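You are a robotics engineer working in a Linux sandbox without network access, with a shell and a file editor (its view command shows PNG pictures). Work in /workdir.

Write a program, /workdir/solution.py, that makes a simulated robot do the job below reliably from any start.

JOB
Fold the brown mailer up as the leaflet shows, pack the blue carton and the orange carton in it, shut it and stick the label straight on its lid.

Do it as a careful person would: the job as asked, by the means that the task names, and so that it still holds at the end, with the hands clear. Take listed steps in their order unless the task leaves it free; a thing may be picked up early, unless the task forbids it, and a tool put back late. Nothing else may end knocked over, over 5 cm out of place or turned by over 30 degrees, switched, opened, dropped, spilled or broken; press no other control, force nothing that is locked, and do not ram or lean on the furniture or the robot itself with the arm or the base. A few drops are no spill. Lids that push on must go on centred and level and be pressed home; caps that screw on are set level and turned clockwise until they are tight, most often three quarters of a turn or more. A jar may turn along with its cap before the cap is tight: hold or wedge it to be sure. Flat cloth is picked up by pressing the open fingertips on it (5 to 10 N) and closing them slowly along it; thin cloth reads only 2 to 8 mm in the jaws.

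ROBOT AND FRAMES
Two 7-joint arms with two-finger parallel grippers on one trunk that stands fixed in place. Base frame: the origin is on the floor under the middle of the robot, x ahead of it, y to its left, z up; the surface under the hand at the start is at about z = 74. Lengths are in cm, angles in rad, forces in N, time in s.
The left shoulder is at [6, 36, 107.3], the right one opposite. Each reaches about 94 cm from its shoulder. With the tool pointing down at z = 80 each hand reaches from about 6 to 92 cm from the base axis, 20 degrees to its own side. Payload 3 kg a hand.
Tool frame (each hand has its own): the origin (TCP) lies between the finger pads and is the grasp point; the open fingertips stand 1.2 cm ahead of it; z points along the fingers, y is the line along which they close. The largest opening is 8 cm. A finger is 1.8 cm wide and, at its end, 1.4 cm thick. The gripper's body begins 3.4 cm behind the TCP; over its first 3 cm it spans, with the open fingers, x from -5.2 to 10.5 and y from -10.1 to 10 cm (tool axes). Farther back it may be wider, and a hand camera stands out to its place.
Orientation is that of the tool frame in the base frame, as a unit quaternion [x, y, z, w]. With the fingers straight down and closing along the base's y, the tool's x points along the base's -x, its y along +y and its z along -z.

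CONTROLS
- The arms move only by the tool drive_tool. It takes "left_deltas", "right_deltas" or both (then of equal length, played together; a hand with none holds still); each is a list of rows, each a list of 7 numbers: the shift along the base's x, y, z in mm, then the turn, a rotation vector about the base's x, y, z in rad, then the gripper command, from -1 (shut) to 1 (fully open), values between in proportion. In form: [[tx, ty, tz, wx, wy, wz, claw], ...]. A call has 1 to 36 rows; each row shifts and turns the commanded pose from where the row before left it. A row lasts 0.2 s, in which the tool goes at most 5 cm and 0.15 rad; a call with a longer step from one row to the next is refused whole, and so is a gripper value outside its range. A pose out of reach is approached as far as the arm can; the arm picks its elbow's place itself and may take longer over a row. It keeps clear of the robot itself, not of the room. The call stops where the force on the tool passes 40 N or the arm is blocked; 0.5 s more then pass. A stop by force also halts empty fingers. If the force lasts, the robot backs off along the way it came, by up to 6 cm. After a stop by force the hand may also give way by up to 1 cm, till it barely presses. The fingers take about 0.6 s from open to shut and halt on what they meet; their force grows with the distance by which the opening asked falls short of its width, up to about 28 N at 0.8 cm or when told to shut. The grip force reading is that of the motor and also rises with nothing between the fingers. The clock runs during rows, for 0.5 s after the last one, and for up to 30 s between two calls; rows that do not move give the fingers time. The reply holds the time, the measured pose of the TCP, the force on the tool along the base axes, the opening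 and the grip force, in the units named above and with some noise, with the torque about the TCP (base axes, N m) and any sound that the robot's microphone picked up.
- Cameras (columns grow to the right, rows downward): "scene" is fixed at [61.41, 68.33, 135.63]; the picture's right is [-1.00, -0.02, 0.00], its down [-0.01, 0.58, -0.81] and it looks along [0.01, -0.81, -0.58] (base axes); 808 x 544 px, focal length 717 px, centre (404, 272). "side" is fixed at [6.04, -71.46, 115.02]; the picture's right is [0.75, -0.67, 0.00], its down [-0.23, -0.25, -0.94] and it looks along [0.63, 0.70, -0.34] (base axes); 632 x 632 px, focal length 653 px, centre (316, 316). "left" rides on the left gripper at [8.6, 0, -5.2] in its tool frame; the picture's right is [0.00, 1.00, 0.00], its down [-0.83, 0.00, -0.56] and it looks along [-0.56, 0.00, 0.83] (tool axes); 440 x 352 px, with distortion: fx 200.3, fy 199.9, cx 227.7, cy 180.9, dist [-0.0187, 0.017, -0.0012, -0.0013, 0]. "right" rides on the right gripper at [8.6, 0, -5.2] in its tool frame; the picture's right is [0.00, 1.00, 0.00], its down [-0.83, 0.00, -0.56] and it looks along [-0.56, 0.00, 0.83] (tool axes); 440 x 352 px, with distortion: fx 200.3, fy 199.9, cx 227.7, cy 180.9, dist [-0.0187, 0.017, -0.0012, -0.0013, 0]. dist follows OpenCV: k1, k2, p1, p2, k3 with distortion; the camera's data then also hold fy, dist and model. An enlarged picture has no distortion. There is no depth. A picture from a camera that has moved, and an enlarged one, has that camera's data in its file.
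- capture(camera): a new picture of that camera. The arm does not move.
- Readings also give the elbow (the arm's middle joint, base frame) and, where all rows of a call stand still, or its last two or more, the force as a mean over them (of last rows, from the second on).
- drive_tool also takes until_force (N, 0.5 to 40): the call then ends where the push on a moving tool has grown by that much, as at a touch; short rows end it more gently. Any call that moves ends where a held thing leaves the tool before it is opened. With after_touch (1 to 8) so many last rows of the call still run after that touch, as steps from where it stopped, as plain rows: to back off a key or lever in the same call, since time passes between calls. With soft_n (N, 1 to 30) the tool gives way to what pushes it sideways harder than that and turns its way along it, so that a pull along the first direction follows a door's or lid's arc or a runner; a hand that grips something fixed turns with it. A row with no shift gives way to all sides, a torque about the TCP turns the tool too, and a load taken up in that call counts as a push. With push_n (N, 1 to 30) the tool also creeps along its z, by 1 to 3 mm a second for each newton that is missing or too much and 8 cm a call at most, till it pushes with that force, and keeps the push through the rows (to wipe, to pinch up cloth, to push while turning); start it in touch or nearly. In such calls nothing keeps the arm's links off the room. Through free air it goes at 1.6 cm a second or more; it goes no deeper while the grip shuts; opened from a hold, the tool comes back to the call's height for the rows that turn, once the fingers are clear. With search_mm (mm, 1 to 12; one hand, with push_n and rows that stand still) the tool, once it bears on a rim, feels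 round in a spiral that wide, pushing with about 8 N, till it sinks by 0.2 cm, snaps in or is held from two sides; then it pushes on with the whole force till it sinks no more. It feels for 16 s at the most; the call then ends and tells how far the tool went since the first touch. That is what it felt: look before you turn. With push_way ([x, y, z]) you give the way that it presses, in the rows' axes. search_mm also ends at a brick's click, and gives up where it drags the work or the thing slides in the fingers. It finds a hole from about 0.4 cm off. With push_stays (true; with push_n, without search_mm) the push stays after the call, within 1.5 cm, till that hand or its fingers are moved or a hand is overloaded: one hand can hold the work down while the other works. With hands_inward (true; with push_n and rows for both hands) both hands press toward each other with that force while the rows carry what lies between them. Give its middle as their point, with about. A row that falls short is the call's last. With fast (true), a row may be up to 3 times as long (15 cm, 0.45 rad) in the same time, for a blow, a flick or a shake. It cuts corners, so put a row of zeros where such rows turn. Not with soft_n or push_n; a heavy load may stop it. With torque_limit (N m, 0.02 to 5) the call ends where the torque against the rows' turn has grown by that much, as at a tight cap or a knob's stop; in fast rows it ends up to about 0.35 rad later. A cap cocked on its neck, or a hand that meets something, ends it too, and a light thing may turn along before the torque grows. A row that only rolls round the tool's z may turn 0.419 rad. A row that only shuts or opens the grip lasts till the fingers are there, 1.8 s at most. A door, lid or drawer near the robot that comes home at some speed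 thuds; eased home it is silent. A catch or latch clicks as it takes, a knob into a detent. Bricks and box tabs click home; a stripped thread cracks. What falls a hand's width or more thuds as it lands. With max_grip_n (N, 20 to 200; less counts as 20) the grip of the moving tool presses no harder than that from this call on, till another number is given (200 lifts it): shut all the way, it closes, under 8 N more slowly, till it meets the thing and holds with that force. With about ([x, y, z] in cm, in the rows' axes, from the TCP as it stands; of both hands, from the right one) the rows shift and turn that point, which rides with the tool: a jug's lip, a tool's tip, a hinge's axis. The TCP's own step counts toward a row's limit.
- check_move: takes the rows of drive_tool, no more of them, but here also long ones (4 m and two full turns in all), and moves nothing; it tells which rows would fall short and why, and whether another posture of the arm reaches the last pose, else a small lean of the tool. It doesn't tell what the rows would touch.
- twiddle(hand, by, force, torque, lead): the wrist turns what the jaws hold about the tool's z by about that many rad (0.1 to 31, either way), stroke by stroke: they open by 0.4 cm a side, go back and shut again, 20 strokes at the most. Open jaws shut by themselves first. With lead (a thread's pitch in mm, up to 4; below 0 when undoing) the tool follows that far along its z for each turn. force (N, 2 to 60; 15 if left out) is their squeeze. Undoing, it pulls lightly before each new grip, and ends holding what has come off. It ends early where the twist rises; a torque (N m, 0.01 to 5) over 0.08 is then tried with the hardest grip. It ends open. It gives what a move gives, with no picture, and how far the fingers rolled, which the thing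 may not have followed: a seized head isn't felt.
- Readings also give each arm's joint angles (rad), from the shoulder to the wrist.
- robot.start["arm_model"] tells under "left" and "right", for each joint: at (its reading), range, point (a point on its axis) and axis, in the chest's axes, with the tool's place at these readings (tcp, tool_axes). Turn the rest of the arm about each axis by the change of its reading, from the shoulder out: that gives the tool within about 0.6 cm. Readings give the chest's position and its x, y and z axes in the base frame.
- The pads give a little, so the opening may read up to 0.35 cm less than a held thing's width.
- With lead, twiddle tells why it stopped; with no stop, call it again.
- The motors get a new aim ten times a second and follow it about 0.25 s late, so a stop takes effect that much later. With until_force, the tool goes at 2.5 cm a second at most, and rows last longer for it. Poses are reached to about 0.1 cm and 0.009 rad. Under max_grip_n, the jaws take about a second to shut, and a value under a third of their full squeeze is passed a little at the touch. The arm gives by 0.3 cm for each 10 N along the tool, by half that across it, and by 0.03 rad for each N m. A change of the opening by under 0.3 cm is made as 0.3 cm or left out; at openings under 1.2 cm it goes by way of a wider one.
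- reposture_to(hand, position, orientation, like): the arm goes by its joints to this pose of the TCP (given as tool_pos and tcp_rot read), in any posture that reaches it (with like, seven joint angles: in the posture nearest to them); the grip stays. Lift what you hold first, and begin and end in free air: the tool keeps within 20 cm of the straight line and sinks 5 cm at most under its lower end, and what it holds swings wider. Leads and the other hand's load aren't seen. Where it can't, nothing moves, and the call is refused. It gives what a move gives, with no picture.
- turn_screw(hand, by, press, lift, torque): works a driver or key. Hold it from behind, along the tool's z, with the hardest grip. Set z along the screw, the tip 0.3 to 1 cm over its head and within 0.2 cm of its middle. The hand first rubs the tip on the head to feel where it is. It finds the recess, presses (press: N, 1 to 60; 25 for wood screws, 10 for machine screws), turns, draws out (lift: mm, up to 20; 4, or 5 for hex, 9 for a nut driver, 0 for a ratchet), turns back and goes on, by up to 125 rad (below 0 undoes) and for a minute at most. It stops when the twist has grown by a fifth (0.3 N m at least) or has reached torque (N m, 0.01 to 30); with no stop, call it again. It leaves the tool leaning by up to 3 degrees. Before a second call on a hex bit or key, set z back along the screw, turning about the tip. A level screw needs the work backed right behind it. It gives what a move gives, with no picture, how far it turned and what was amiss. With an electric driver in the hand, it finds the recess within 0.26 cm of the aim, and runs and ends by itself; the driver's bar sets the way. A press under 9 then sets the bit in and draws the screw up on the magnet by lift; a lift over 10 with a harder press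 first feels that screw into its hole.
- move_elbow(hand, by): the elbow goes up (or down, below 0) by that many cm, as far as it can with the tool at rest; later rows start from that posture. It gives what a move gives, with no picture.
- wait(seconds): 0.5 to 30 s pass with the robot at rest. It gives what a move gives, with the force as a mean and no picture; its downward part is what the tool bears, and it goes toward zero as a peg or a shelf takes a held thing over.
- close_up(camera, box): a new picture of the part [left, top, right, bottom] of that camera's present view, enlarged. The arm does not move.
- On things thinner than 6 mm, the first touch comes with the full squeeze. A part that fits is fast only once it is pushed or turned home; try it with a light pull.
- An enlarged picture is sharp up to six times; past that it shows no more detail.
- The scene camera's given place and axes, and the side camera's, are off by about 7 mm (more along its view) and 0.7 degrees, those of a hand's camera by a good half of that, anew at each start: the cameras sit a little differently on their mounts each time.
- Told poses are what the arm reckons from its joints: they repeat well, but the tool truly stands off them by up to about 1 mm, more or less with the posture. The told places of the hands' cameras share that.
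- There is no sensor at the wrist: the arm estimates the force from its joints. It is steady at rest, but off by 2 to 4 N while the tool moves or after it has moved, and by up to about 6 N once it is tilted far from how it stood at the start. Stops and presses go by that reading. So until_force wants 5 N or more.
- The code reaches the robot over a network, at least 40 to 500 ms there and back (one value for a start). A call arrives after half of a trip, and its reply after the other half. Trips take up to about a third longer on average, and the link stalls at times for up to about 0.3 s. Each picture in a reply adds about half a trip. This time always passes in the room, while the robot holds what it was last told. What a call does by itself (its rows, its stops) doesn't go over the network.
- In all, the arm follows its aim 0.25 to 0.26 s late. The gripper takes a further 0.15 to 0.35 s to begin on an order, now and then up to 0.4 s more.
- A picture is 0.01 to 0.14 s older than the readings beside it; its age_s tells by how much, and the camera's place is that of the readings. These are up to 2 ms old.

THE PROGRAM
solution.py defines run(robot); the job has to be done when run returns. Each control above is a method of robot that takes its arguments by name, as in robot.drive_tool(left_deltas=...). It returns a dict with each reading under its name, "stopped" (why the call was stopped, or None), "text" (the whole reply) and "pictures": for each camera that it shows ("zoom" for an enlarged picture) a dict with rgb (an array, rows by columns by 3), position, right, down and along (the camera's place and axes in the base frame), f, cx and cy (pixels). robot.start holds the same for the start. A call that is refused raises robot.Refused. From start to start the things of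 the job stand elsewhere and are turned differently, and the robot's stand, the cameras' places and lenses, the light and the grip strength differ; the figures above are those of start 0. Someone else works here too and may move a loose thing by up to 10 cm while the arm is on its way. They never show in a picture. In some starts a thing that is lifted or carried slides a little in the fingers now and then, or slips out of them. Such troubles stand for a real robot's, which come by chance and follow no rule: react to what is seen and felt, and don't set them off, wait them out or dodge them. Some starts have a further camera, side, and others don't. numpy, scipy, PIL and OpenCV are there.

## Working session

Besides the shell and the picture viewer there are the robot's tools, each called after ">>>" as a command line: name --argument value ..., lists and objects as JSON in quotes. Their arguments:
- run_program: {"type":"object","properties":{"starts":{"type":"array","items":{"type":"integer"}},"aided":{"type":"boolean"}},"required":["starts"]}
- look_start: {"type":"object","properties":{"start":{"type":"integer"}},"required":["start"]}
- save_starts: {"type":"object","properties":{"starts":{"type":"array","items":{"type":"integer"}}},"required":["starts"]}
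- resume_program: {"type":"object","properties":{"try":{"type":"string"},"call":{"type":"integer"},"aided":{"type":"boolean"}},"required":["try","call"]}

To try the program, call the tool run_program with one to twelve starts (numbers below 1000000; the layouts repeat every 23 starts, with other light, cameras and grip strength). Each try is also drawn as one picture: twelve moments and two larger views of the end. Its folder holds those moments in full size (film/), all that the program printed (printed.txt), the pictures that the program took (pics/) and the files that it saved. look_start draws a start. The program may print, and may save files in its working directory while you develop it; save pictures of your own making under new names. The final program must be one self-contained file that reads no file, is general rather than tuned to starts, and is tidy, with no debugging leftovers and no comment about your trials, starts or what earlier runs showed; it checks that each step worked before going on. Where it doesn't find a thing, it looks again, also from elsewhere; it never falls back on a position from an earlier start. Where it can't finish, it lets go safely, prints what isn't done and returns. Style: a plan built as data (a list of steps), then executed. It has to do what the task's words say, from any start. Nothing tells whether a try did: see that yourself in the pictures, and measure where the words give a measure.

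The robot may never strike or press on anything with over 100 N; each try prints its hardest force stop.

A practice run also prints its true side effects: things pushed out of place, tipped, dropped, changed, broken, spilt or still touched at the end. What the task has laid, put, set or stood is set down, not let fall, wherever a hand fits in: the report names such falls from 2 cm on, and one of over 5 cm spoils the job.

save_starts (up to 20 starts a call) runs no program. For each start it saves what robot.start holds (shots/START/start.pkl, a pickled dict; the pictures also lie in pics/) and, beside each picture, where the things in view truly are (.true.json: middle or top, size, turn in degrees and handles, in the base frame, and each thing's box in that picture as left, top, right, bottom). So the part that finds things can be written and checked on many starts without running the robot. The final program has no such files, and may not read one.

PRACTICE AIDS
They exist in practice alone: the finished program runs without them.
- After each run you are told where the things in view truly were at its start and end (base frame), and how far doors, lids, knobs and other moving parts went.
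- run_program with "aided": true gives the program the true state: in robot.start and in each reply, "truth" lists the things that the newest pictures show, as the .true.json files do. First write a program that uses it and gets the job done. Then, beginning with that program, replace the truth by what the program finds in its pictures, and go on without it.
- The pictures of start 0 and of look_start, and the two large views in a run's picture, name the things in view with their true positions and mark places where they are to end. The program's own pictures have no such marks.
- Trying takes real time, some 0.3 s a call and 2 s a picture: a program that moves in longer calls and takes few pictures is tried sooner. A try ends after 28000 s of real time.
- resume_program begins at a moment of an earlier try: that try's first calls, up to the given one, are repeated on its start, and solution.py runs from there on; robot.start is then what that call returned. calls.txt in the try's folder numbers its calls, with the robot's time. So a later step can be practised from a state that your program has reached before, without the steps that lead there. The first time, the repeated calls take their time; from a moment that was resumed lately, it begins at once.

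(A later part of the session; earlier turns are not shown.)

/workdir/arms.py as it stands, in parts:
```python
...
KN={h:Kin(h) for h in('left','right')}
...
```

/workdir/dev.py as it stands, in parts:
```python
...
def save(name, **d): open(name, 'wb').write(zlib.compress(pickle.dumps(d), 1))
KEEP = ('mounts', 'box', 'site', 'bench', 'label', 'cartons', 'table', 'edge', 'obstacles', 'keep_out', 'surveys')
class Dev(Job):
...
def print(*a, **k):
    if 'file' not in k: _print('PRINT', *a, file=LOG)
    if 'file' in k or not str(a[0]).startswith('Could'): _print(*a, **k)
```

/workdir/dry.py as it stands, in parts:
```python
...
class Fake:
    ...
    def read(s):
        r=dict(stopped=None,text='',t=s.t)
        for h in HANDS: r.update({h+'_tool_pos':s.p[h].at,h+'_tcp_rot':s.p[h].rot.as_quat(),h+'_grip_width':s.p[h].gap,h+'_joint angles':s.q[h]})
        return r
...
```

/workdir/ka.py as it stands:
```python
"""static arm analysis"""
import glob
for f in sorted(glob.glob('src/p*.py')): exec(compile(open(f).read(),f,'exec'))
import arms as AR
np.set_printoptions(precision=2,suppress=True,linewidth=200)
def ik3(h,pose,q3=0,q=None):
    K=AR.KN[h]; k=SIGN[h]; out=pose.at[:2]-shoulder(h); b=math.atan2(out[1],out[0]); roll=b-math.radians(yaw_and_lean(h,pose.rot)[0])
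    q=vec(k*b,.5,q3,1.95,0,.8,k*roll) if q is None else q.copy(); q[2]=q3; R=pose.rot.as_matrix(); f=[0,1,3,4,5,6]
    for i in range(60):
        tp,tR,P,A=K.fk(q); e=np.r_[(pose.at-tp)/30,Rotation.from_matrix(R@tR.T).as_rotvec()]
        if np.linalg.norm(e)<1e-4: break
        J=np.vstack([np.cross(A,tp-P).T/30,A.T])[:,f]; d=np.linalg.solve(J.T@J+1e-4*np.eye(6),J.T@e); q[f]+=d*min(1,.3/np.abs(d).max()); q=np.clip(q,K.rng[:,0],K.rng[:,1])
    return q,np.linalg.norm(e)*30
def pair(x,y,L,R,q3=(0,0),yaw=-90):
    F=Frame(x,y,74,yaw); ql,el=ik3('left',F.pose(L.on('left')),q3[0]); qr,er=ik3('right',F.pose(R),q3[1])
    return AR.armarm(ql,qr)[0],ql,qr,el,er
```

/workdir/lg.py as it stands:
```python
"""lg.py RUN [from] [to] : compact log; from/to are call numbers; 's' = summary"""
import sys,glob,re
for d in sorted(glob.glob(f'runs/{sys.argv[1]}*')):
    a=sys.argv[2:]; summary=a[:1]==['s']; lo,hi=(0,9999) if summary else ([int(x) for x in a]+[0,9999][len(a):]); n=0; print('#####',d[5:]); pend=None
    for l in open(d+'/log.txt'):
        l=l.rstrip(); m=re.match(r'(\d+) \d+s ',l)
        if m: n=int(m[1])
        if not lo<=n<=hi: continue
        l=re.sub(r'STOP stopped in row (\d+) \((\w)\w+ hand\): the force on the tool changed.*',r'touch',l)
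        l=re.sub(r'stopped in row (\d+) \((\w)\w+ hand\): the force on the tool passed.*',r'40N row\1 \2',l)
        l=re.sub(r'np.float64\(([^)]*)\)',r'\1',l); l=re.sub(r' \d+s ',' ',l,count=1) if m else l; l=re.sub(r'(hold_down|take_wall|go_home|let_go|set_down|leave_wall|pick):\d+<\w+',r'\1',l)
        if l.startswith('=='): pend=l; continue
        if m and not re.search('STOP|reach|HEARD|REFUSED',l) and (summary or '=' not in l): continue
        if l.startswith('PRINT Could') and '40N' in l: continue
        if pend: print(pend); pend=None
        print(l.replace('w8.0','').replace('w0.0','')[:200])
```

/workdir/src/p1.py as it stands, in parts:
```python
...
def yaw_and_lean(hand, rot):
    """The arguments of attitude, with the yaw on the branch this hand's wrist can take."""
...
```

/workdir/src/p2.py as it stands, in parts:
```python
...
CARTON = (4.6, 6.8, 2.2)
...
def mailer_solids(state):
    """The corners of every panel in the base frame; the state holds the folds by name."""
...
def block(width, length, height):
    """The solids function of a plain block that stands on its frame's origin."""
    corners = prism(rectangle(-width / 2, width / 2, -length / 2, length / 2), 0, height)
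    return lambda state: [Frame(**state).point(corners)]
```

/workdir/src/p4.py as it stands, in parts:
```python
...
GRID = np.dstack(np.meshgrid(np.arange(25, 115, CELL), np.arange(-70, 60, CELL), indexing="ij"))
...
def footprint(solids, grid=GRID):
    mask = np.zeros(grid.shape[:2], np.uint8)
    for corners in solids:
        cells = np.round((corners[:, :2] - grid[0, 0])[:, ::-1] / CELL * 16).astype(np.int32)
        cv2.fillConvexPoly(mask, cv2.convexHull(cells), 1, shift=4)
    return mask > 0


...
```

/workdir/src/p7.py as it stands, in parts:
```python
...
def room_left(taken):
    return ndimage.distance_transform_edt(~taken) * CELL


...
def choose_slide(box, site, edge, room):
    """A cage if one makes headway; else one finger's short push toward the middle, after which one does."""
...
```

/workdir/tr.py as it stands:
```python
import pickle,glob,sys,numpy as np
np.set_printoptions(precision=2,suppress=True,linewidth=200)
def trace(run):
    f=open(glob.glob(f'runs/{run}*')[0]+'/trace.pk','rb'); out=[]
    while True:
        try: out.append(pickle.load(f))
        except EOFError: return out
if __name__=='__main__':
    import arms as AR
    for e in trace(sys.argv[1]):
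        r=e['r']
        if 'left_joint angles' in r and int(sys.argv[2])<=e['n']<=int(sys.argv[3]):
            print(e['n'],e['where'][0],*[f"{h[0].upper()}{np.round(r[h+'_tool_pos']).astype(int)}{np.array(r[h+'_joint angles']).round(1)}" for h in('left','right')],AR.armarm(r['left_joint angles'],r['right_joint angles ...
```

```bash
cd /workdir && cat > t26.py <<'EOF'
from tr import *
for e in trace(sys.argv[1]):
    r=e['r']
    if 'left_tool_pos' in r and int(sys.argv[2])<=e['n']<=int(sys.argv[3]):
        k=e['kw']; n=len(k.get('left_deltas') or k.get('right_deltas') or [])
        print(e['n'],e['where'][0],n,*[f"{h[0].upper()}{np.array(r[h+'_tool_pos'])}{np.round(r[h+'_ft_force']).astype(int)}"+(f"dz{sum(x[2] for x in k[h+'_deltas'])/10:.2f}" if h+'_deltas' in k else '') for h in('left','right')],(r['stopped'] or '')[8:150])
EOF
python3 t26.py 074_start115 29 38; python3 t26.py 074_start133 44 52;  python3 t26.py 074_start133 114 123; ls runs/074_start133/pics | head -50 | tr '\n' ' '
```

```text
30 slide:1185 17 L[70.59  9.84 84.06][ 0 -1 -1]dz-9.76 R[ 49.04 -16.04  84.63][-1  0  0]dz-9.42 
33 slide:1187 4 L[70.58  9.9  75.89][ 0 -2  0]dz-8.30 R[ 49.01 -16.04  76.36][-1  0  1]dz-8.30 
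34 slide:1190 8 L[70.56  9.92 75.22][1 0 0]dz-2.20 R[ 49.04 -16.09  76.35][-1  0  1] in row 5 (left hand): the force on the tool changed by as much as was asked; the commanded pose now lies on the row's line, as far along as th
35 slide:1192 1 L[70.57  9.91 75.34][ 1 -1  0]dz0.12 R[ 49.04 -16.09  76.35][-1  0  1] 
36 slide:1190 8 L[70.57  9.93 75.32][ 0 -1  0] R[ 49.04 -16.1   75.55][0 0 2]dz-2.20 in row 5 (right hand): the force on the tool changed by as much as was asked; the commanded pose now lies on the row's line, as far along as t
37 slide:1192 1 L[70.57  9.92 75.32][ 0 -1  0] R[ 49.04 -16.09  75.66][0 0 1]dz0.12 
38 slide:1195 22 L[44.52  8.77 75.36][ 1 -2  0]dz0.00 R[ 57.39 -23.29  75.76][-4  2  4]dz0.00 
46 slide:1187 4 L[85.19 12.21 76.21][2 2 0]dz-8.30 R[ 54.06 -10.35  76.35][ 0 -1  1]dz-8.30 
47 slide:1190 8 L[85.17 12.13 75.56][-2  2  1]dz-2.20 R[ 54.05 -10.38  76.37][0 0 1] in row 4 (left hand): the force on the tool changed by as much as was asked; the commanded pose now lies on the row's line, as far along as th
48 slide:1192 1 L[85.28 12.13 75.7 ][ 0  0 -1]dz0.12 R[ 54.05 -10.37  76.37][0 0 1] 
49 slide:1190 8 L[85.27 12.15 75.69][0 1 0] R[ 54.09 -10.4   75.41][ 1 -1  3]dz-2.20 in row 6 (right hand): the force on the tool changed by as much as was asked; the commanded pose now lies on the row's line, as far along as t
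50 slide:1192 1 L[85.27 12.15 75.69][0 1 0] R[ 54.09 -10.34  75.42][ 1 -2  2]dz0.12 
51 slide:1195 31 L[84.57 12.95 75.62][2 2 1]dz0.00 R[55.18 -8.68 75.67][1 0 1]dz0.00 in row 4 (right hand): the force on the tool passed its limit at 40 N (the readings are from after the stop); the commanded pose is now the me
116 slide:1187 4 L[69.62 23.34 75.84][1 0 2]dz-8.30 R[54.4  -7.26 76.26][1 0 2]dz-8.30 
117 slide:1190 8 L[69.57 23.29 75.25][-1  0  1]dz-2.20 R[54.39 -7.29 76.27][1 0 2] in row 4 (left hand): the force on the tool changed by as much as was asked; the commanded pose now lies on the row's line, as far along as th
118 slide:1192 1 L[69.54 23.36 75.36][ 0  0 -1]dz0.12 R[54.39 -7.29 76.27][1 0 2] 
119 slide:1190 8 L[69.53 23.33 75.35][1 1 0] R[54.42 -7.33 75.42][1 1 1]dz-2.20 in row 5 (right hand): the force on the tool passed its limit at 40 N (the readings are from after the stop); the commanded pose is now the me
122 slide:1192 1 L[69.52 23.33 75.34][1 1 0] R[54.39 -7.29 75.52][1 0 1]dz0.12 
123 slide:1195 4 L[68.28 23.63 75.38][1 0 0]dz0.00 R[55.31 -7.27 75.64][2 1 3]dz0.00 
000_left.json 000_left.png 000_right.json 000_right.png 000_scene.json 000_scene.png 000_side.json 000_side.png 001_scene.json 001_scene.png 003_left.json 003_left.png 004_right.json 004_right.png 007_left.json 007_left.png 008_right.json 008_right.png 010_left.json 010_left.png 011_right.json 011_right.png 014_left.json 014_left.png 015_right.json 015_right.png 016_scene.json 016_scene.png 018_right.json 018_right.png 031_left.json 031_left.png 032_right.json 032_right.png 033_scene.json 033_scene.png 035_left.json 035_left.png 036_right.json 036_right.png 048_left.json 048_left.png 049_right.json 049_right.png 050_scene.json 050_scene.png 052_left.json 052_left.png 053_right.json 053_right.png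 
```

```bash
cd /workdir && cat > t27.py <<'EOF'
from tr import *
h=sys.argv[4]; last=None
for e in trace(sys.argv[1]):
    r=e['r']; k=e['kw']
    if h+'_tool_pos' in r:
        p=np.array(r[h+'_tool_pos']); d=np.array(k.get(h+'_deltas',[[0]*7]))[:,:3]/10
        if last is not None and int(sys.argv[2])<=e['n']<=int(sys.argv[3]) and (h+'_deltas' in k or 'hand' in k): print(e['n'],e['where'][0],len(d),p,'moved-asked',p-last-d.sum(0),'last row',d[-1].round(1),np.array(r[h+'_joint angles']).round(1),'STOP' if r['stopped'] else '')
        last=p
EOF
python3 t27.py 074_start115 0 38 right; python3 - <<'EOF'
import sys; sys.path.insert(0,'/workdir')
from tr import *
print([e['r']['stopped'] for e in trace('074_start115') if e['n']==36])
EOF
```

```text
5 survey:1064 7 [ 59.96 -33.05 106.97] moved-asked [ 0.    0.02 -0.08] last row [0. 0. 0.] [ 0.1 -0.  -0.   2.1 -0.   1.1 -0.7] 
8 survey:1064 8 [ 63.01 -26.03 105.98] moved-asked [0.05 0.02 0.01] last row [0. 0. 0.] [ 0.2  0.1  0.1  1.9 -0.2  1.1 -1.4] 
11 go_home:1011 7 [ 63.03 -33.22  94.07] moved-asked [ 0.02 -0.03  0.09] last row [0. 0. 0.] [-0.1  0.2  0.   2.1  0.5  0.8 -1.9] 
15 pick:1110 16 [ 51.52 -35.53  85.98] moved-asked [-0.01  0.01 -0.02] last row [0. 0. 0.] [ 0.1  0.1 -0.1  2.6  0.   0.5  0.3] 
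17 pick:1118 5 [ 51.5  -35.52  75.95] moved-asked [ 0.07  0.   -0.03] last row [ 0.  0. -2.] [ 0.   0.4 -0.   2.5  0.   0.2  0.3] 
18 pick:1119 3 [ 51.49 -35.52  75.97] moved-asked [-0.01  0.    0.02] last row [0. 0. 0.] [ 0.   0.4 -0.   2.5  0.   0.2  0.3] 
19 pick:1120 1 [ 51.39 -35.53  77.98] moved-asked [-0.1  -0.01  0.01] last row [0. 0. 2.] [ 0.1  0.4 -0.   2.5  0.   0.2  0.3] 
20 park:1146 14 [ 50.56 -35.92  79.46] moved-asked [ 0.1  -0.03 -0.02] last row [-0.1 -0.   0. ] [-0.4  0.3  0.3  2.6 -0.4  0.3 -1.3] 
21 set_down:1130 2 [ 50.56 -35.92  77.15] moved-asked [ 0.    0.   -0.01] last row [ 0.   0.  -1.1] [-0.3  0.4  0.2  2.5 -0.4  0.2 -1.3] 
22 set_down:1131 7 [ 50.59 -35.87  76.  ] moved-asked [0.03 0.05 0.85] last row [ 0.   0.  -0.3] [-0.3  0.4  0.2  2.5 -0.4  0.2 -1.2] STOP
23 set_down:1133 3 [ 50.59 -35.87  76.  ] moved-asked [0. 0. 0.] last row [0. 0. 0.] [-0.3  0.4  0.2  2.5 -0.4  0.2 -1.2] 
24 set_down:1134 2 [ 50.52 -35.91  78.54] moved-asked [-0.07 -0.04  0.04] last row [0.  0.  1.2] [-0.4  0.4  0.3  2.5 -0.4  0.3 -1.3] 
25 go_home:1011 9 [ 62.99 -33.18  93.98] moved-asked [ 0.06  0.06 -0.06] last row [0. 0. 0.] [-0.5  0.3  0.5  2.1  0.3  0.8 -1.8] 
26 go_home:1014 1 [ 63.   -33.13  93.97] moved-asked [ 0.01  0.05 -0.01] last row [0. 0. 0.] [-0.3  0.3  0.3  2.1  0.4  0.8 -1.9] 
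30 slide:1185 17 [ 49.04 -16.04  84.63] moved-asked [-0.01  0.04  0.08] last row [ 0.  0. -4.] [ 0.   0.2  0.3  2.6 -1.   0.2  0.7] 
33 slide:1187 4 [ 49.01 -16.04  76.36] moved-asked [-0.03  0.    0.03] last row [ 0.   0.  -2.1] [ 0.2  0.5  0.   2.4 -1.5  0.1  1.2] 
36 slide:1190 8 [ 49.04 -16.1   75.55] moved-asked [ 0.   -0.01  1.4 ] last row [ 0.   0.  -0.3] [ 0.3  0.5  0.   2.4 -1.6  0.1  1.3] STOP
37 slide:1192 1 [ 49.04 -16.09  75.66] moved-asked [-0.01 -0.01 -0.01] last row [0.  0.  0.1] [ 0.3  0.5  0.   2.4 -1.5  0.1  1.3] 
38 slide:1195 22 [ 57.39 -23.29  75.76] moved-asked [-0.06  0.06  0.1 ] last row [ 0.5 -0.5  0. ] [ 0.   0.6  0.1  2.3 -1.2  0.1  0.8] 
["stopped in row 5 (right hand): the force on the tool changed by as much as was asked; the commanded pose now lies on the row's line, as far along as the tool got"]
```

```bash
cd /workdir && cat > t28.py <<'EOF'
from ka import *
import pickle,zlib,sys
from PIL import Image
ims=[]
for d in sorted(glob.glob(f'runs/{sys.argv[1]}*')):
    S=pickle.loads(zlib.decompress(open(d+'/state_01.pk','rb').read()))['job']
    im=np.full(GRID.shape[:2]+(3,),255,np.uint8); im[S['table']]=(170,230,190); im[S['keep_out']&S['table']]=(230,230,150); im[footprint(mailer_solids(S['box']))]=(200,170,120); im[S['obstacles']]=0
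    im[footprint(mailer_solids(S['site']))]//=2
    for k,col in(('blue',(0,0,255)),('orange',(255,100,0))): im[footprint(block(*CARTON)(S['cartons'][k]))]=col
    im=np.ascontiguousarray(im[::-1,::-1]); cv2.putText(im,d[-3:],(3,15),0,.5,(255,0,0)); ims.append(im)
    print(d[-3:],S['site']['y'],S['bench']['x'],[(c[:2],yaw_and_lean(h,c[2]).round().tolist()) for h,c in choose_slide(S['box'],S['site'],S['edge'],room_left(S['obstacles']))[0].items()])
ims+=[ims[0]*0]*(-len(ims)%4); Image.fromarray(np.vstack([np.hstack(ims[i:i+4]) for i in range(0,len(ims),4)])).save('v/a.png')
EOF
python3 t28.py 074
```

```text
115 -8 58 [(('front', 'left'), [30.0, -0.0, -0.0]), (('back', 'right'), [30.0, -16.0, -0.0])]
120 -24 58 [(('front', 'left'), [0.0, -0.0, -0.0]), (('back', 'right'), [0.0, -0.0, -0.0])]
121 -8 58 [(('front', 'left'), [30.0, -0.0, -0.0]), (('back', 'right'), [0.0, -0.0, -0.0])]
124 -26 58 [(('tuck', 'right'), [0.0, -0.0, -0.0]), (('front', 'left'), [0.0, -0.0, -0.0])]
130 -4 54 [(('front', 'left'), [-150.0, -16.0, 0.0]), (('back', 'right'), [120.0, -16.0, -0.0])]
132 6 58 [(('back', 'left'), [-150.0, -16.0, 0.0])]
133 8 61.15 [(('front', 'right'), [0.0, -0.0, -0.0]), (('tuck', 'left'), [30.0, -16.0, -0.0])]
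134 -24 61 [(('back', 'left'), [-60.0, -16.0, 0.0]), (('front', 'right'), [0.0, -0.0, -0.0])]
```

View /workdir/v/a.png

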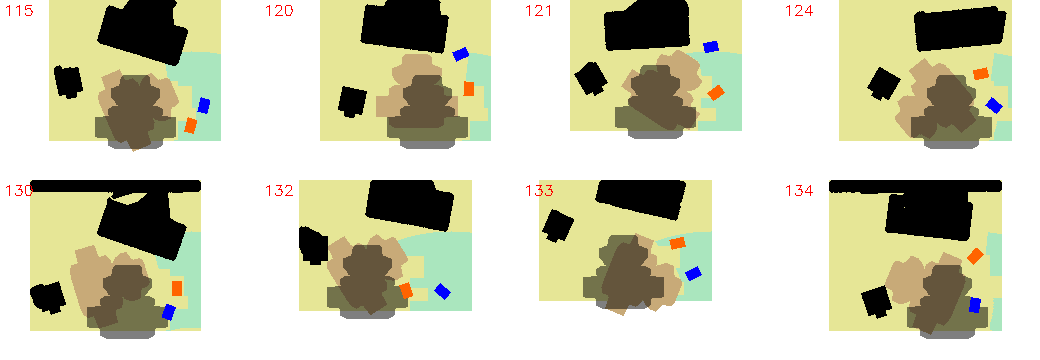

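```bash
cd /workdir && python3 lg.py 074_start120 s | tail -12; python3 lg.py 074_start124 s | tail -7;  python3 lg.py 074_start130 s | tail -22 | cut -c1-220; python3 lg.py 074_start121 s | tail -8; python3 lg.py 074_start134 | tail -12
```

```text
LOOK 147s err [-0.55  0.    3.  ]
LOOK 164s err [-0.15  0.1   1.  ]
== 4 fold the front wall up (call 127)
LOOK 196s err [-0.1  0.   1. ] fw=86 Lfe=-13 Rfe=-13
== 5 raise the back wall (call 143)
LOOK 240s err [ 0.2 -0.3 -1. ] bw=40 Rw=8
== 6 fold the back wall up (call 162)
170 crease_back:1244 L[0,0,0] bw=131 l=4 Rw=11 M=(50.9,-23.8,0.1,-93) left hand out of reach, approached as far as the arm can: row 9 (row 9: the arm is stretched; short by 2.9 cm and 0.0 rad)
PRINT Could not fold the back wall up this time: a pose is out of reach.
172 let_go:1024 L[0,0,-1]  left hand out of reach, approached as far as the arm can: row 1 (row 1: the arm is stretched; short by 0.9 cm and 0.0 rad)
GAVE UP fold the back wall up a pose is out of reach
PRINT GAVE UP fold the back wall up a pose is out of reach
LOOK 208s err [ 0.1 -0.2 -1. ] bw=40 Rw=7
== 6 fold the back wall up (call 137)
145 crease_back:1244 L[1,0,0] bw=132 l=4 Rw=11 M=(51.0,-25.6,0.1,-90) left hand out of reach, approached as far as the arm can: row 9 (row 9: the arm is stretched; short by 3.2 cm and 0.0 rad)
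PRINT Could not fold the back wall up this time: a pose is out of reach.
147 let_go:1024 L[0,-1,-2] bw=131 Rw=10 M=(51.0,-25.7,0.2,-91) left hand out of reach, approached as far as the arm can: row 1 (row 1: the arm is stretched; short by 0.7 cm and 0.0 rad)
GAVE UP fold the back wall up a pose is out of reach
PRINT GAVE UP fold the back wall up a pose is out of reach
== 3 slide the mailer to the table's edge (call 42)
LOOK 88s err [ -3.35 -10.5   54.  ]
LOOK 106s err [-0.36 -1.57  5.  ]
LOOK 133s err [ 6.85 -4.9  33.  ]
89 slide:1190 L[2,1,1]w1.0  STOP 40N row4 l
93 slide:1190 R[1,-1,1]  STOP 40N row4 r
LOOK 158s err [ 0.86 -0.2   1.33]
107 slide:1190 L[0,0,1]w1.0  STOP 40N row4 l
111 slide:1190 R[0,-2,0]  STOP 40N row4 r
LOOK 180s err [0.65 0.   2.  ]
== 4 fold the front wall up (call 121)
LOOK 217s err [-0.2 -0.1  0. ] fw=86 Lfe=-14 Rfe=-14
== 5 raise the back wall (call 138)
LOOK 263s err [ 0.2 -0.3 -1. ] bw=40 Rw=7
== 6 fold the back wall up (call 158)
LOOK 315s err [1.1 0.  8. ] Lbe=-11 Rbe=-11
== 7 draw the mailer to the bench (call 180)
LOOK 335s err [0.4 0.1 1. ] fw=80 bw=71
== 8 fold the right ears in (call 193)
208 go_home:1096 L[1,4,1] R[1,-1,0]  right hand out of reach, approached as far as the arm can: row 2 (row 2: joint 5, 6 at its end (1 is at the shoulder); short by 0.7 cm and 0.017 rad)
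GAVE UP fold the right ears in a pose is out of reach
PRINT GAVE UP fold the right ears in a pose is out of reach
LOOK 484s err [ 0.7 -0.4 -4. ] Ro=90 Rt=87 Ri=92 Rw=-1
== 12 pack the blue carton (call 248)
PRINT Could not pack the blue carton this time: the carton had to be brought nearer first.
LOOK 510s err [0. 0. 0.] l=-6
PRINT Could not pack the blue carton this time: the carton had to be brought nearer first.
LOOK 535s err [0. 0. 0.]
GAVE UP pack the blue carton every try has failed
PRINT GAVE UP pack the blue carton every try has failed
35 park:1146 R[2,0,0]w6.8 O=(72.0,-47.5,4.6,90)
36 set_down:1149 R[2,0,0]w6.8 O=(72.0,-47.4,2.3,90)
37 set_down:1149 R[1,-1,0]w6.8 O=(72.0,-47.4,1.1,90) touch
LOOK 52s err [0. 0. 0.]
48 pick:1141 R[1,1,0]w4.5 O=(72.0,-47.5,1.1,90)
49 pick:1141 R[2,0,-2]w4.5 O=(72.0,-47.5,3.1,90)
50 park:1146 R[1,0,0]w4.5 O=(72.1,-47.5,4.6,90)
51 set_down:1149 R[0,0,0]w4.5 O=(72.1,-47.4,2.4,90)
52 set_down:1149 R[0,0,1]w4.5 O=(72.2,-47.5,1.1,90) touch
LOOK 72s err [0. 0. 0.]
GAVE UP move the orange carton aside every try has failed
PRINT GAVE UP move the orange carton aside every try has failed
```

```bash
cd /workdir && python3 tr.py 074_start130 192 208 | cut -c1-170; python3 tr.py 074_start115 177 196 | cut -c1-170; python3 -c "
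import arms as AR
print(AR.KN['right'].rng.round(2).tolist())"; cat kin.py | head -40
```

```text
194 fold_ears:1267 L[54 13 81][ 0.4  0.4  0.   2.3  1.   0.5 -2.1] R[ 58 -18  87][-0.3  0.4  0.6  2.3  1.   0.2 -1.8] (18.5, 'bulge', 'bulge')
196 land:1033 L[54 13 76][ 0.4  0.5  0.1  2.2  1.1  0.4 -2.2] R[ 58 -18  87][-0.3  0.4  0.6  2.3  1.   0.2 -1.8] (19.1, 'bulge', 'bulge')
197 land:1034 L[54 13 76][ 0.4  0.6  0.1  2.2  1.1  0.4 -2.2] R[ 58 -18  87][-0.3  0.4  0.6  2.3  1.   0.2 -1.8] (19.1, 'bulge', 'bulge')
198 land:1035 L[54 13 76][ 0.4  0.6  0.1  2.2  1.1  0.4 -2.2] R[ 58 -18  87][-0.3  0.4  0.6  2.3  1.   0.2 -1.8] (19.2, 'bulge', 'bulge')
199 fold_ears:1271 L[54 13 76][ 0.4  0.6  0.1  2.2  1.1  0.4 -2.2] R[ 58 -13  78][-0.2  0.7  0.7  2.2  1.2 -0.  -2. ] (12.8, 'bulge', 'bulge')
200 fold_ears:1272 L[54 13 76][ 0.4  0.6  0.1  2.2  1.1  0.4 -2.2] R[55 -6 78][ 0.1  0.9  0.7  1.9  1.8 -0.5 -1.6] (0.3, 'bulge', 'bulge')
201 fold_ears:1272 L[54 13 76][ 0.4  0.6  0.1  2.2  1.1  0.4 -2.2] R[55 -6 78][ 0.1  0.9  0.7  1.9  1.8 -0.5 -1.6] (0.3, 'bulge', 'bulge')
202 fold_ears:1274 L[54 13 76][ 0.4  0.6  0.1  2.2  1.1  0.4 -2.2] R[ 52 -11  85][-0.1  0.6  0.9  2.1  2.  -0.5 -2. ] (8.5, 'bulge', 'fore')
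203 fold_ears:1276 L[54 13 76][ 0.4  0.6  0.1  2.2  1.1  0.4 -2.2] R[ 44 -15  77][-0.3  0.7  0.8  2.2  2.3 -0.4 -1.9] (13.3, 'bulge', 'fore')
204 fold_ears:1277 L[54 13 76][ 0.4  0.6  0.1  2.2  1.1  0.4 -2.2] R[ 51 -11  78][-0.2  0.9  0.9  1.9  2.2 -0.6 -2. ] (9.4, 'bulge', 'fore')
205 fold_ears:1277 L[54 13 76][ 0.4  0.6  0.1  2.2  1.1  0.4 -2.2] R[ 51 -11  78][-0.2  0.9  0.9  1.9  2.2 -0.6 -2. ] (9.4, 'bulge', 'fore')
206 fold_ears:1278 L[54 13 76][ 0.4  0.6  0.1  2.2  1.1  0.4 -2.2] R[ 50 -16  86][-0.3  0.7  0.7  1.9  2.8 -0.6 -2.6] (18.5, 'bulge', 'wrist')
207 fold_ears:1280 L[54 13 78][ 0.4  0.5  0.   2.2  1.1  0.4 -2.1] R[ 50 -16  86][-0.3  0.7  0.7  1.9  2.8 -0.6 -2.6] (18.7, 'bulge', 'fore')
208 go_home:1011 L[54 13 85][ 0.4  0.3 -0.   2.3  0.9  0.5 -2. ] R[ 50 -16  87][-0.3  0.6  0.8  1.9  2.9 -0.6 -2.6] (19.2, 'bulge', 'fore')
178 fold_ears:1267 L[58  9 81][ 0.   0.6  0.4  2.2  0.5  0.3 -1.7] R[ 62 -22  87][-0.3  0.4  0.5  2.3  0.9  0.3 -1.7] (21.2, 'bulge', 'bulge')
180 land:1033 L[58  9 76][ 0.   0.7  0.4  2.1  0.5  0.3 -1.7] R[ 62 -22  87][-0.3  0.4  0.5  2.3  0.9  0.3 -1.7] (22.1, 'bulge', 'bulge')
181 land:1034 L[58  9 76][ 0.   0.7  0.4  2.1  0.5  0.3 -1.7] R[ 62 -22  87][-0.3  0.4  0.5  2.3  0.9  0.3 -1.7] (21.9, 'bulge', 'bulge')
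182 land:1035 L[58  9 76][ 0.   0.7  0.4  2.1  0.5  0.3 -1.7] R[ 62 -22  87][-0.3  0.4  0.5  2.3  0.9  0.3 -1.7] (21.9, 'bulge', 'bulge')
183 fold_ears:1271 L[58  9 76][ 0.   0.7  0.4  2.1  0.5  0.3 -1.7] R[ 62 -17  78][-0.2  0.7  0.6  2.1  0.9  0.1 -1.8] (15.3, 'bulge', 'bulge')
184 fold_ears:1272 L[58  9 76][ 0.   0.7  0.4  2.1  0.5  0.3 -1.7] R[ 59 -10  78][ 0.8  0.6 -0.2  2.1  1.   0.1 -0.6] (1.4, 'bulge', 'bulge')
185 fold_ears:1272 L[58  9 76][ 0.   0.7  0.4  2.1  0.5  0.3 -1.7] R[ 59 -10  78][ 0.8  0.6 -0.2  2.1  1.   0.1 -0.6] (1.4, 'bulge', 'bulge')
186 fold_ears:1274 L[58  9 76][ 0.   0.7  0.4  2.1  0.5  0.3 -1.7] R[ 56 -15  85][ 0.6  0.3 -0.1  2.4  1.   0.1 -0.9] (9.3, 'bulge', 'bulge')
187 fold_ears:1276 L[58  9 76][ 0.   0.7  0.4  2.1  0.5  0.3 -1.7] R[ 48 -19  77][ 0.6  0.4 -0.1  2.4  1.3  0.3 -0.7] (12.5, 'bulge', 'bulge')
188 fold_ears:1277 L[58  9 76][ 0.   0.7  0.4  2.1  0.5  0.3 -1.7] R[ 55 -15  78][ 0.6  0.5 -0.2  2.3  1.1  0.4 -0.5] (8.8, 'bulge', 'bulge')
189 fold_ears:1277 L[58  9 76][ 0.   0.7  0.4  2.1  0.5  0.3 -1.7] R[ 55 -15  78][ 0.6  0.5 -0.2  2.3  1.1  0.4 -0.5] (8.8, 'bulge', 'bulge')
190 fold_ears:1278 L[58  9 76][ 0.   0.7  0.4  2.1  0.5  0.3 -1.7] R[ 54 -20  86][ 0.6  0.3 -0.3  2.4  0.8  0.5 -0.4] (16.0, 'bulge', 'bulge')
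191 fold_ears:1280 L[58  9 78][ 0.   0.6  0.4  2.1  0.5  0.3 -1.7] R[ 54 -20  86][ 0.6  0.3 -0.3  2.4  0.8  0.5 -0.4] (15.6, 'bulge', 'bulge')
192 go_home:1011 L[63 16 94][-0.1  0.3  0.4  2.1  0.4  0.7 -1.6] R[ 63 -32  94][ 0.3  0.3 -0.3  2.1  0.6  0.9 -2. ] (34.5, 'bulge', 'bulge')
193 go_home:1014 L[63 16 94][-0.1  0.3  0.4  2.1  0.4  0.7 -1.6] R[ 63 -32  94][ 0.3  0.3 -0.3  2.1  0.6  0.9 -2. ] (34.6, 'bulge', 'bulge')
194 go_home:1014 L[63 16 94][-0.1  0.3  0.4  2.1  0.4  0.7 -1.6] R[ 63 -32  94][-0.3  0.3  0.3  2.1  0.4  0.8 -1.8] (35.2, 'bulge', 'bulge')
[[-2.86, 2.86], [-1.73, 1.73], [-2.86, 2.86], [0.1, 3.04], [-2.86, 2.86], [-0.58, 3.12], [-3.65, 2.08]]
import numpy as np, pickle
from scipy.spatial.transform import Rotation as Ro
_S=pickle.load(open('/workdir/shots/0/start.pkl','rb'))
MODEL=_S['arm_model']; CH=np.array([0,0.02,107.29])
def rot(a,t):
    K=np.array([[0,-a[2],a[1]],[a[2],0,-a[0]],[-a[1],a[0],0]]); return np.eye(3)+np.sin(t)*K+(1-np.cos(t))*K@K
class Kin:
    def __init__(s,h):
        m=MODEL[h]; s.at=np.array(m['at']); s.rng=np.array(m['range']); s.pt=np.array(m['point'])+CH
        s.ax=np.array(m['axis']); s.ax/=np.linalg.norm(s.ax,axis=1)[:,None]; s.tcp=np.array(m['tcp'])+CH; s.R0=np.array(m['tool_axes']).T
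    def fk(s,q):
        R=np.eye(3); t=np.zeros(3); P=[];X=[]
        for i in range(7):
            P.append(R@s.pt[i]+t); X.append(R@s.ax[i]); r=rot(s.ax[i],q[i]-s.at[i])
            t=t+R@(s.pt[i]-r@s.pt[i]); R=R@r
        return R@s.tcp+t,R@s.R0,np.array(P),np.array(X)
    def ik(s,p,R,q,n=60,center=0.0):
        R=R.as_matrix(); q=np.array(q,float); mid=s.rng.mean(1); half=(s.rng[:,1]-s.rng[:,0])/2
        for i in range(n):
            tp,tR,P,X=s.fk(q); e=np.r_[(p-tp)/30,Ro.from_matrix(R@tR.T).as_rotvec()]
            if np.linalg.norm(e)<1e-4 and center==0: break
            J=np.vstack([np.cross(X,tp-P).T/30,X.T]); Jp=J.T@np.linalg.inv(J@J.T+1e-4*np.eye(6))
            d=Jp@e; g=-((q-mid)/half)**5*center; d=d+g-Jp@(J@g)
            d*=min(1,.4/max(1e-9,np.abs(d).max())); q=np.clip(q+d,s.rng[:,0],s.rng[:,1])
        tp,tR,P,X=s.fk(q)
        return q,np.linalg.norm(p-tp)+30*Ro.from_matrix(R@tR.T).magnitude()
    def margin(s,q): return np.minimum(q-s.rng[:,0],s.rng[:,1]-q)
```

```bash
cd /workdir && ls && wc -l src/*.py
```

```text
__pycache__
arms.py
b.py
ch.py
dev.py
dry.py
e1.py
e10.py
e11.py
e12.py
e13.py
e14.py
e15.py
e16.py
e17.py
e18.py
e19.py
e2.py
e20.py
e21.py
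e22.py
e23.py
e24.py
e25.py
e26.py
e27.py
e3.py
e4.py
e5.py
e6.py
e7.py
e8.py
e9.py
ed.py
ex.py
geom.py
ka.py
kin.py
lay.py
lg.py
lib.py
mk.sh
mon.py
ortho.py
pics
runs
s1.py
s2.py
shots
show.py
solution.py
src
start0
t1.py
t10.py
t11.py
t12.py
t13.py
t14.py
t15.py
t16.py
t17.py
t18.py
t19.py
t2.py
t20.py
t21.py
t22.py
t23.py
t24.py
t25.py
t26.py
t27.py
t28.py
t3.py
t4.py
t5.py
t6.py
t7.py
t8.py
t9.py
tr.py
v
  111 src/p1.py
   69 src/p2.py
  171 src/p3.py
  108 src/p4.py
  124 src/p5.py
  207 src/p6.py
  180 src/p7.py
  477 src/p8.py
   63 src/p9.py
 1510 total
```

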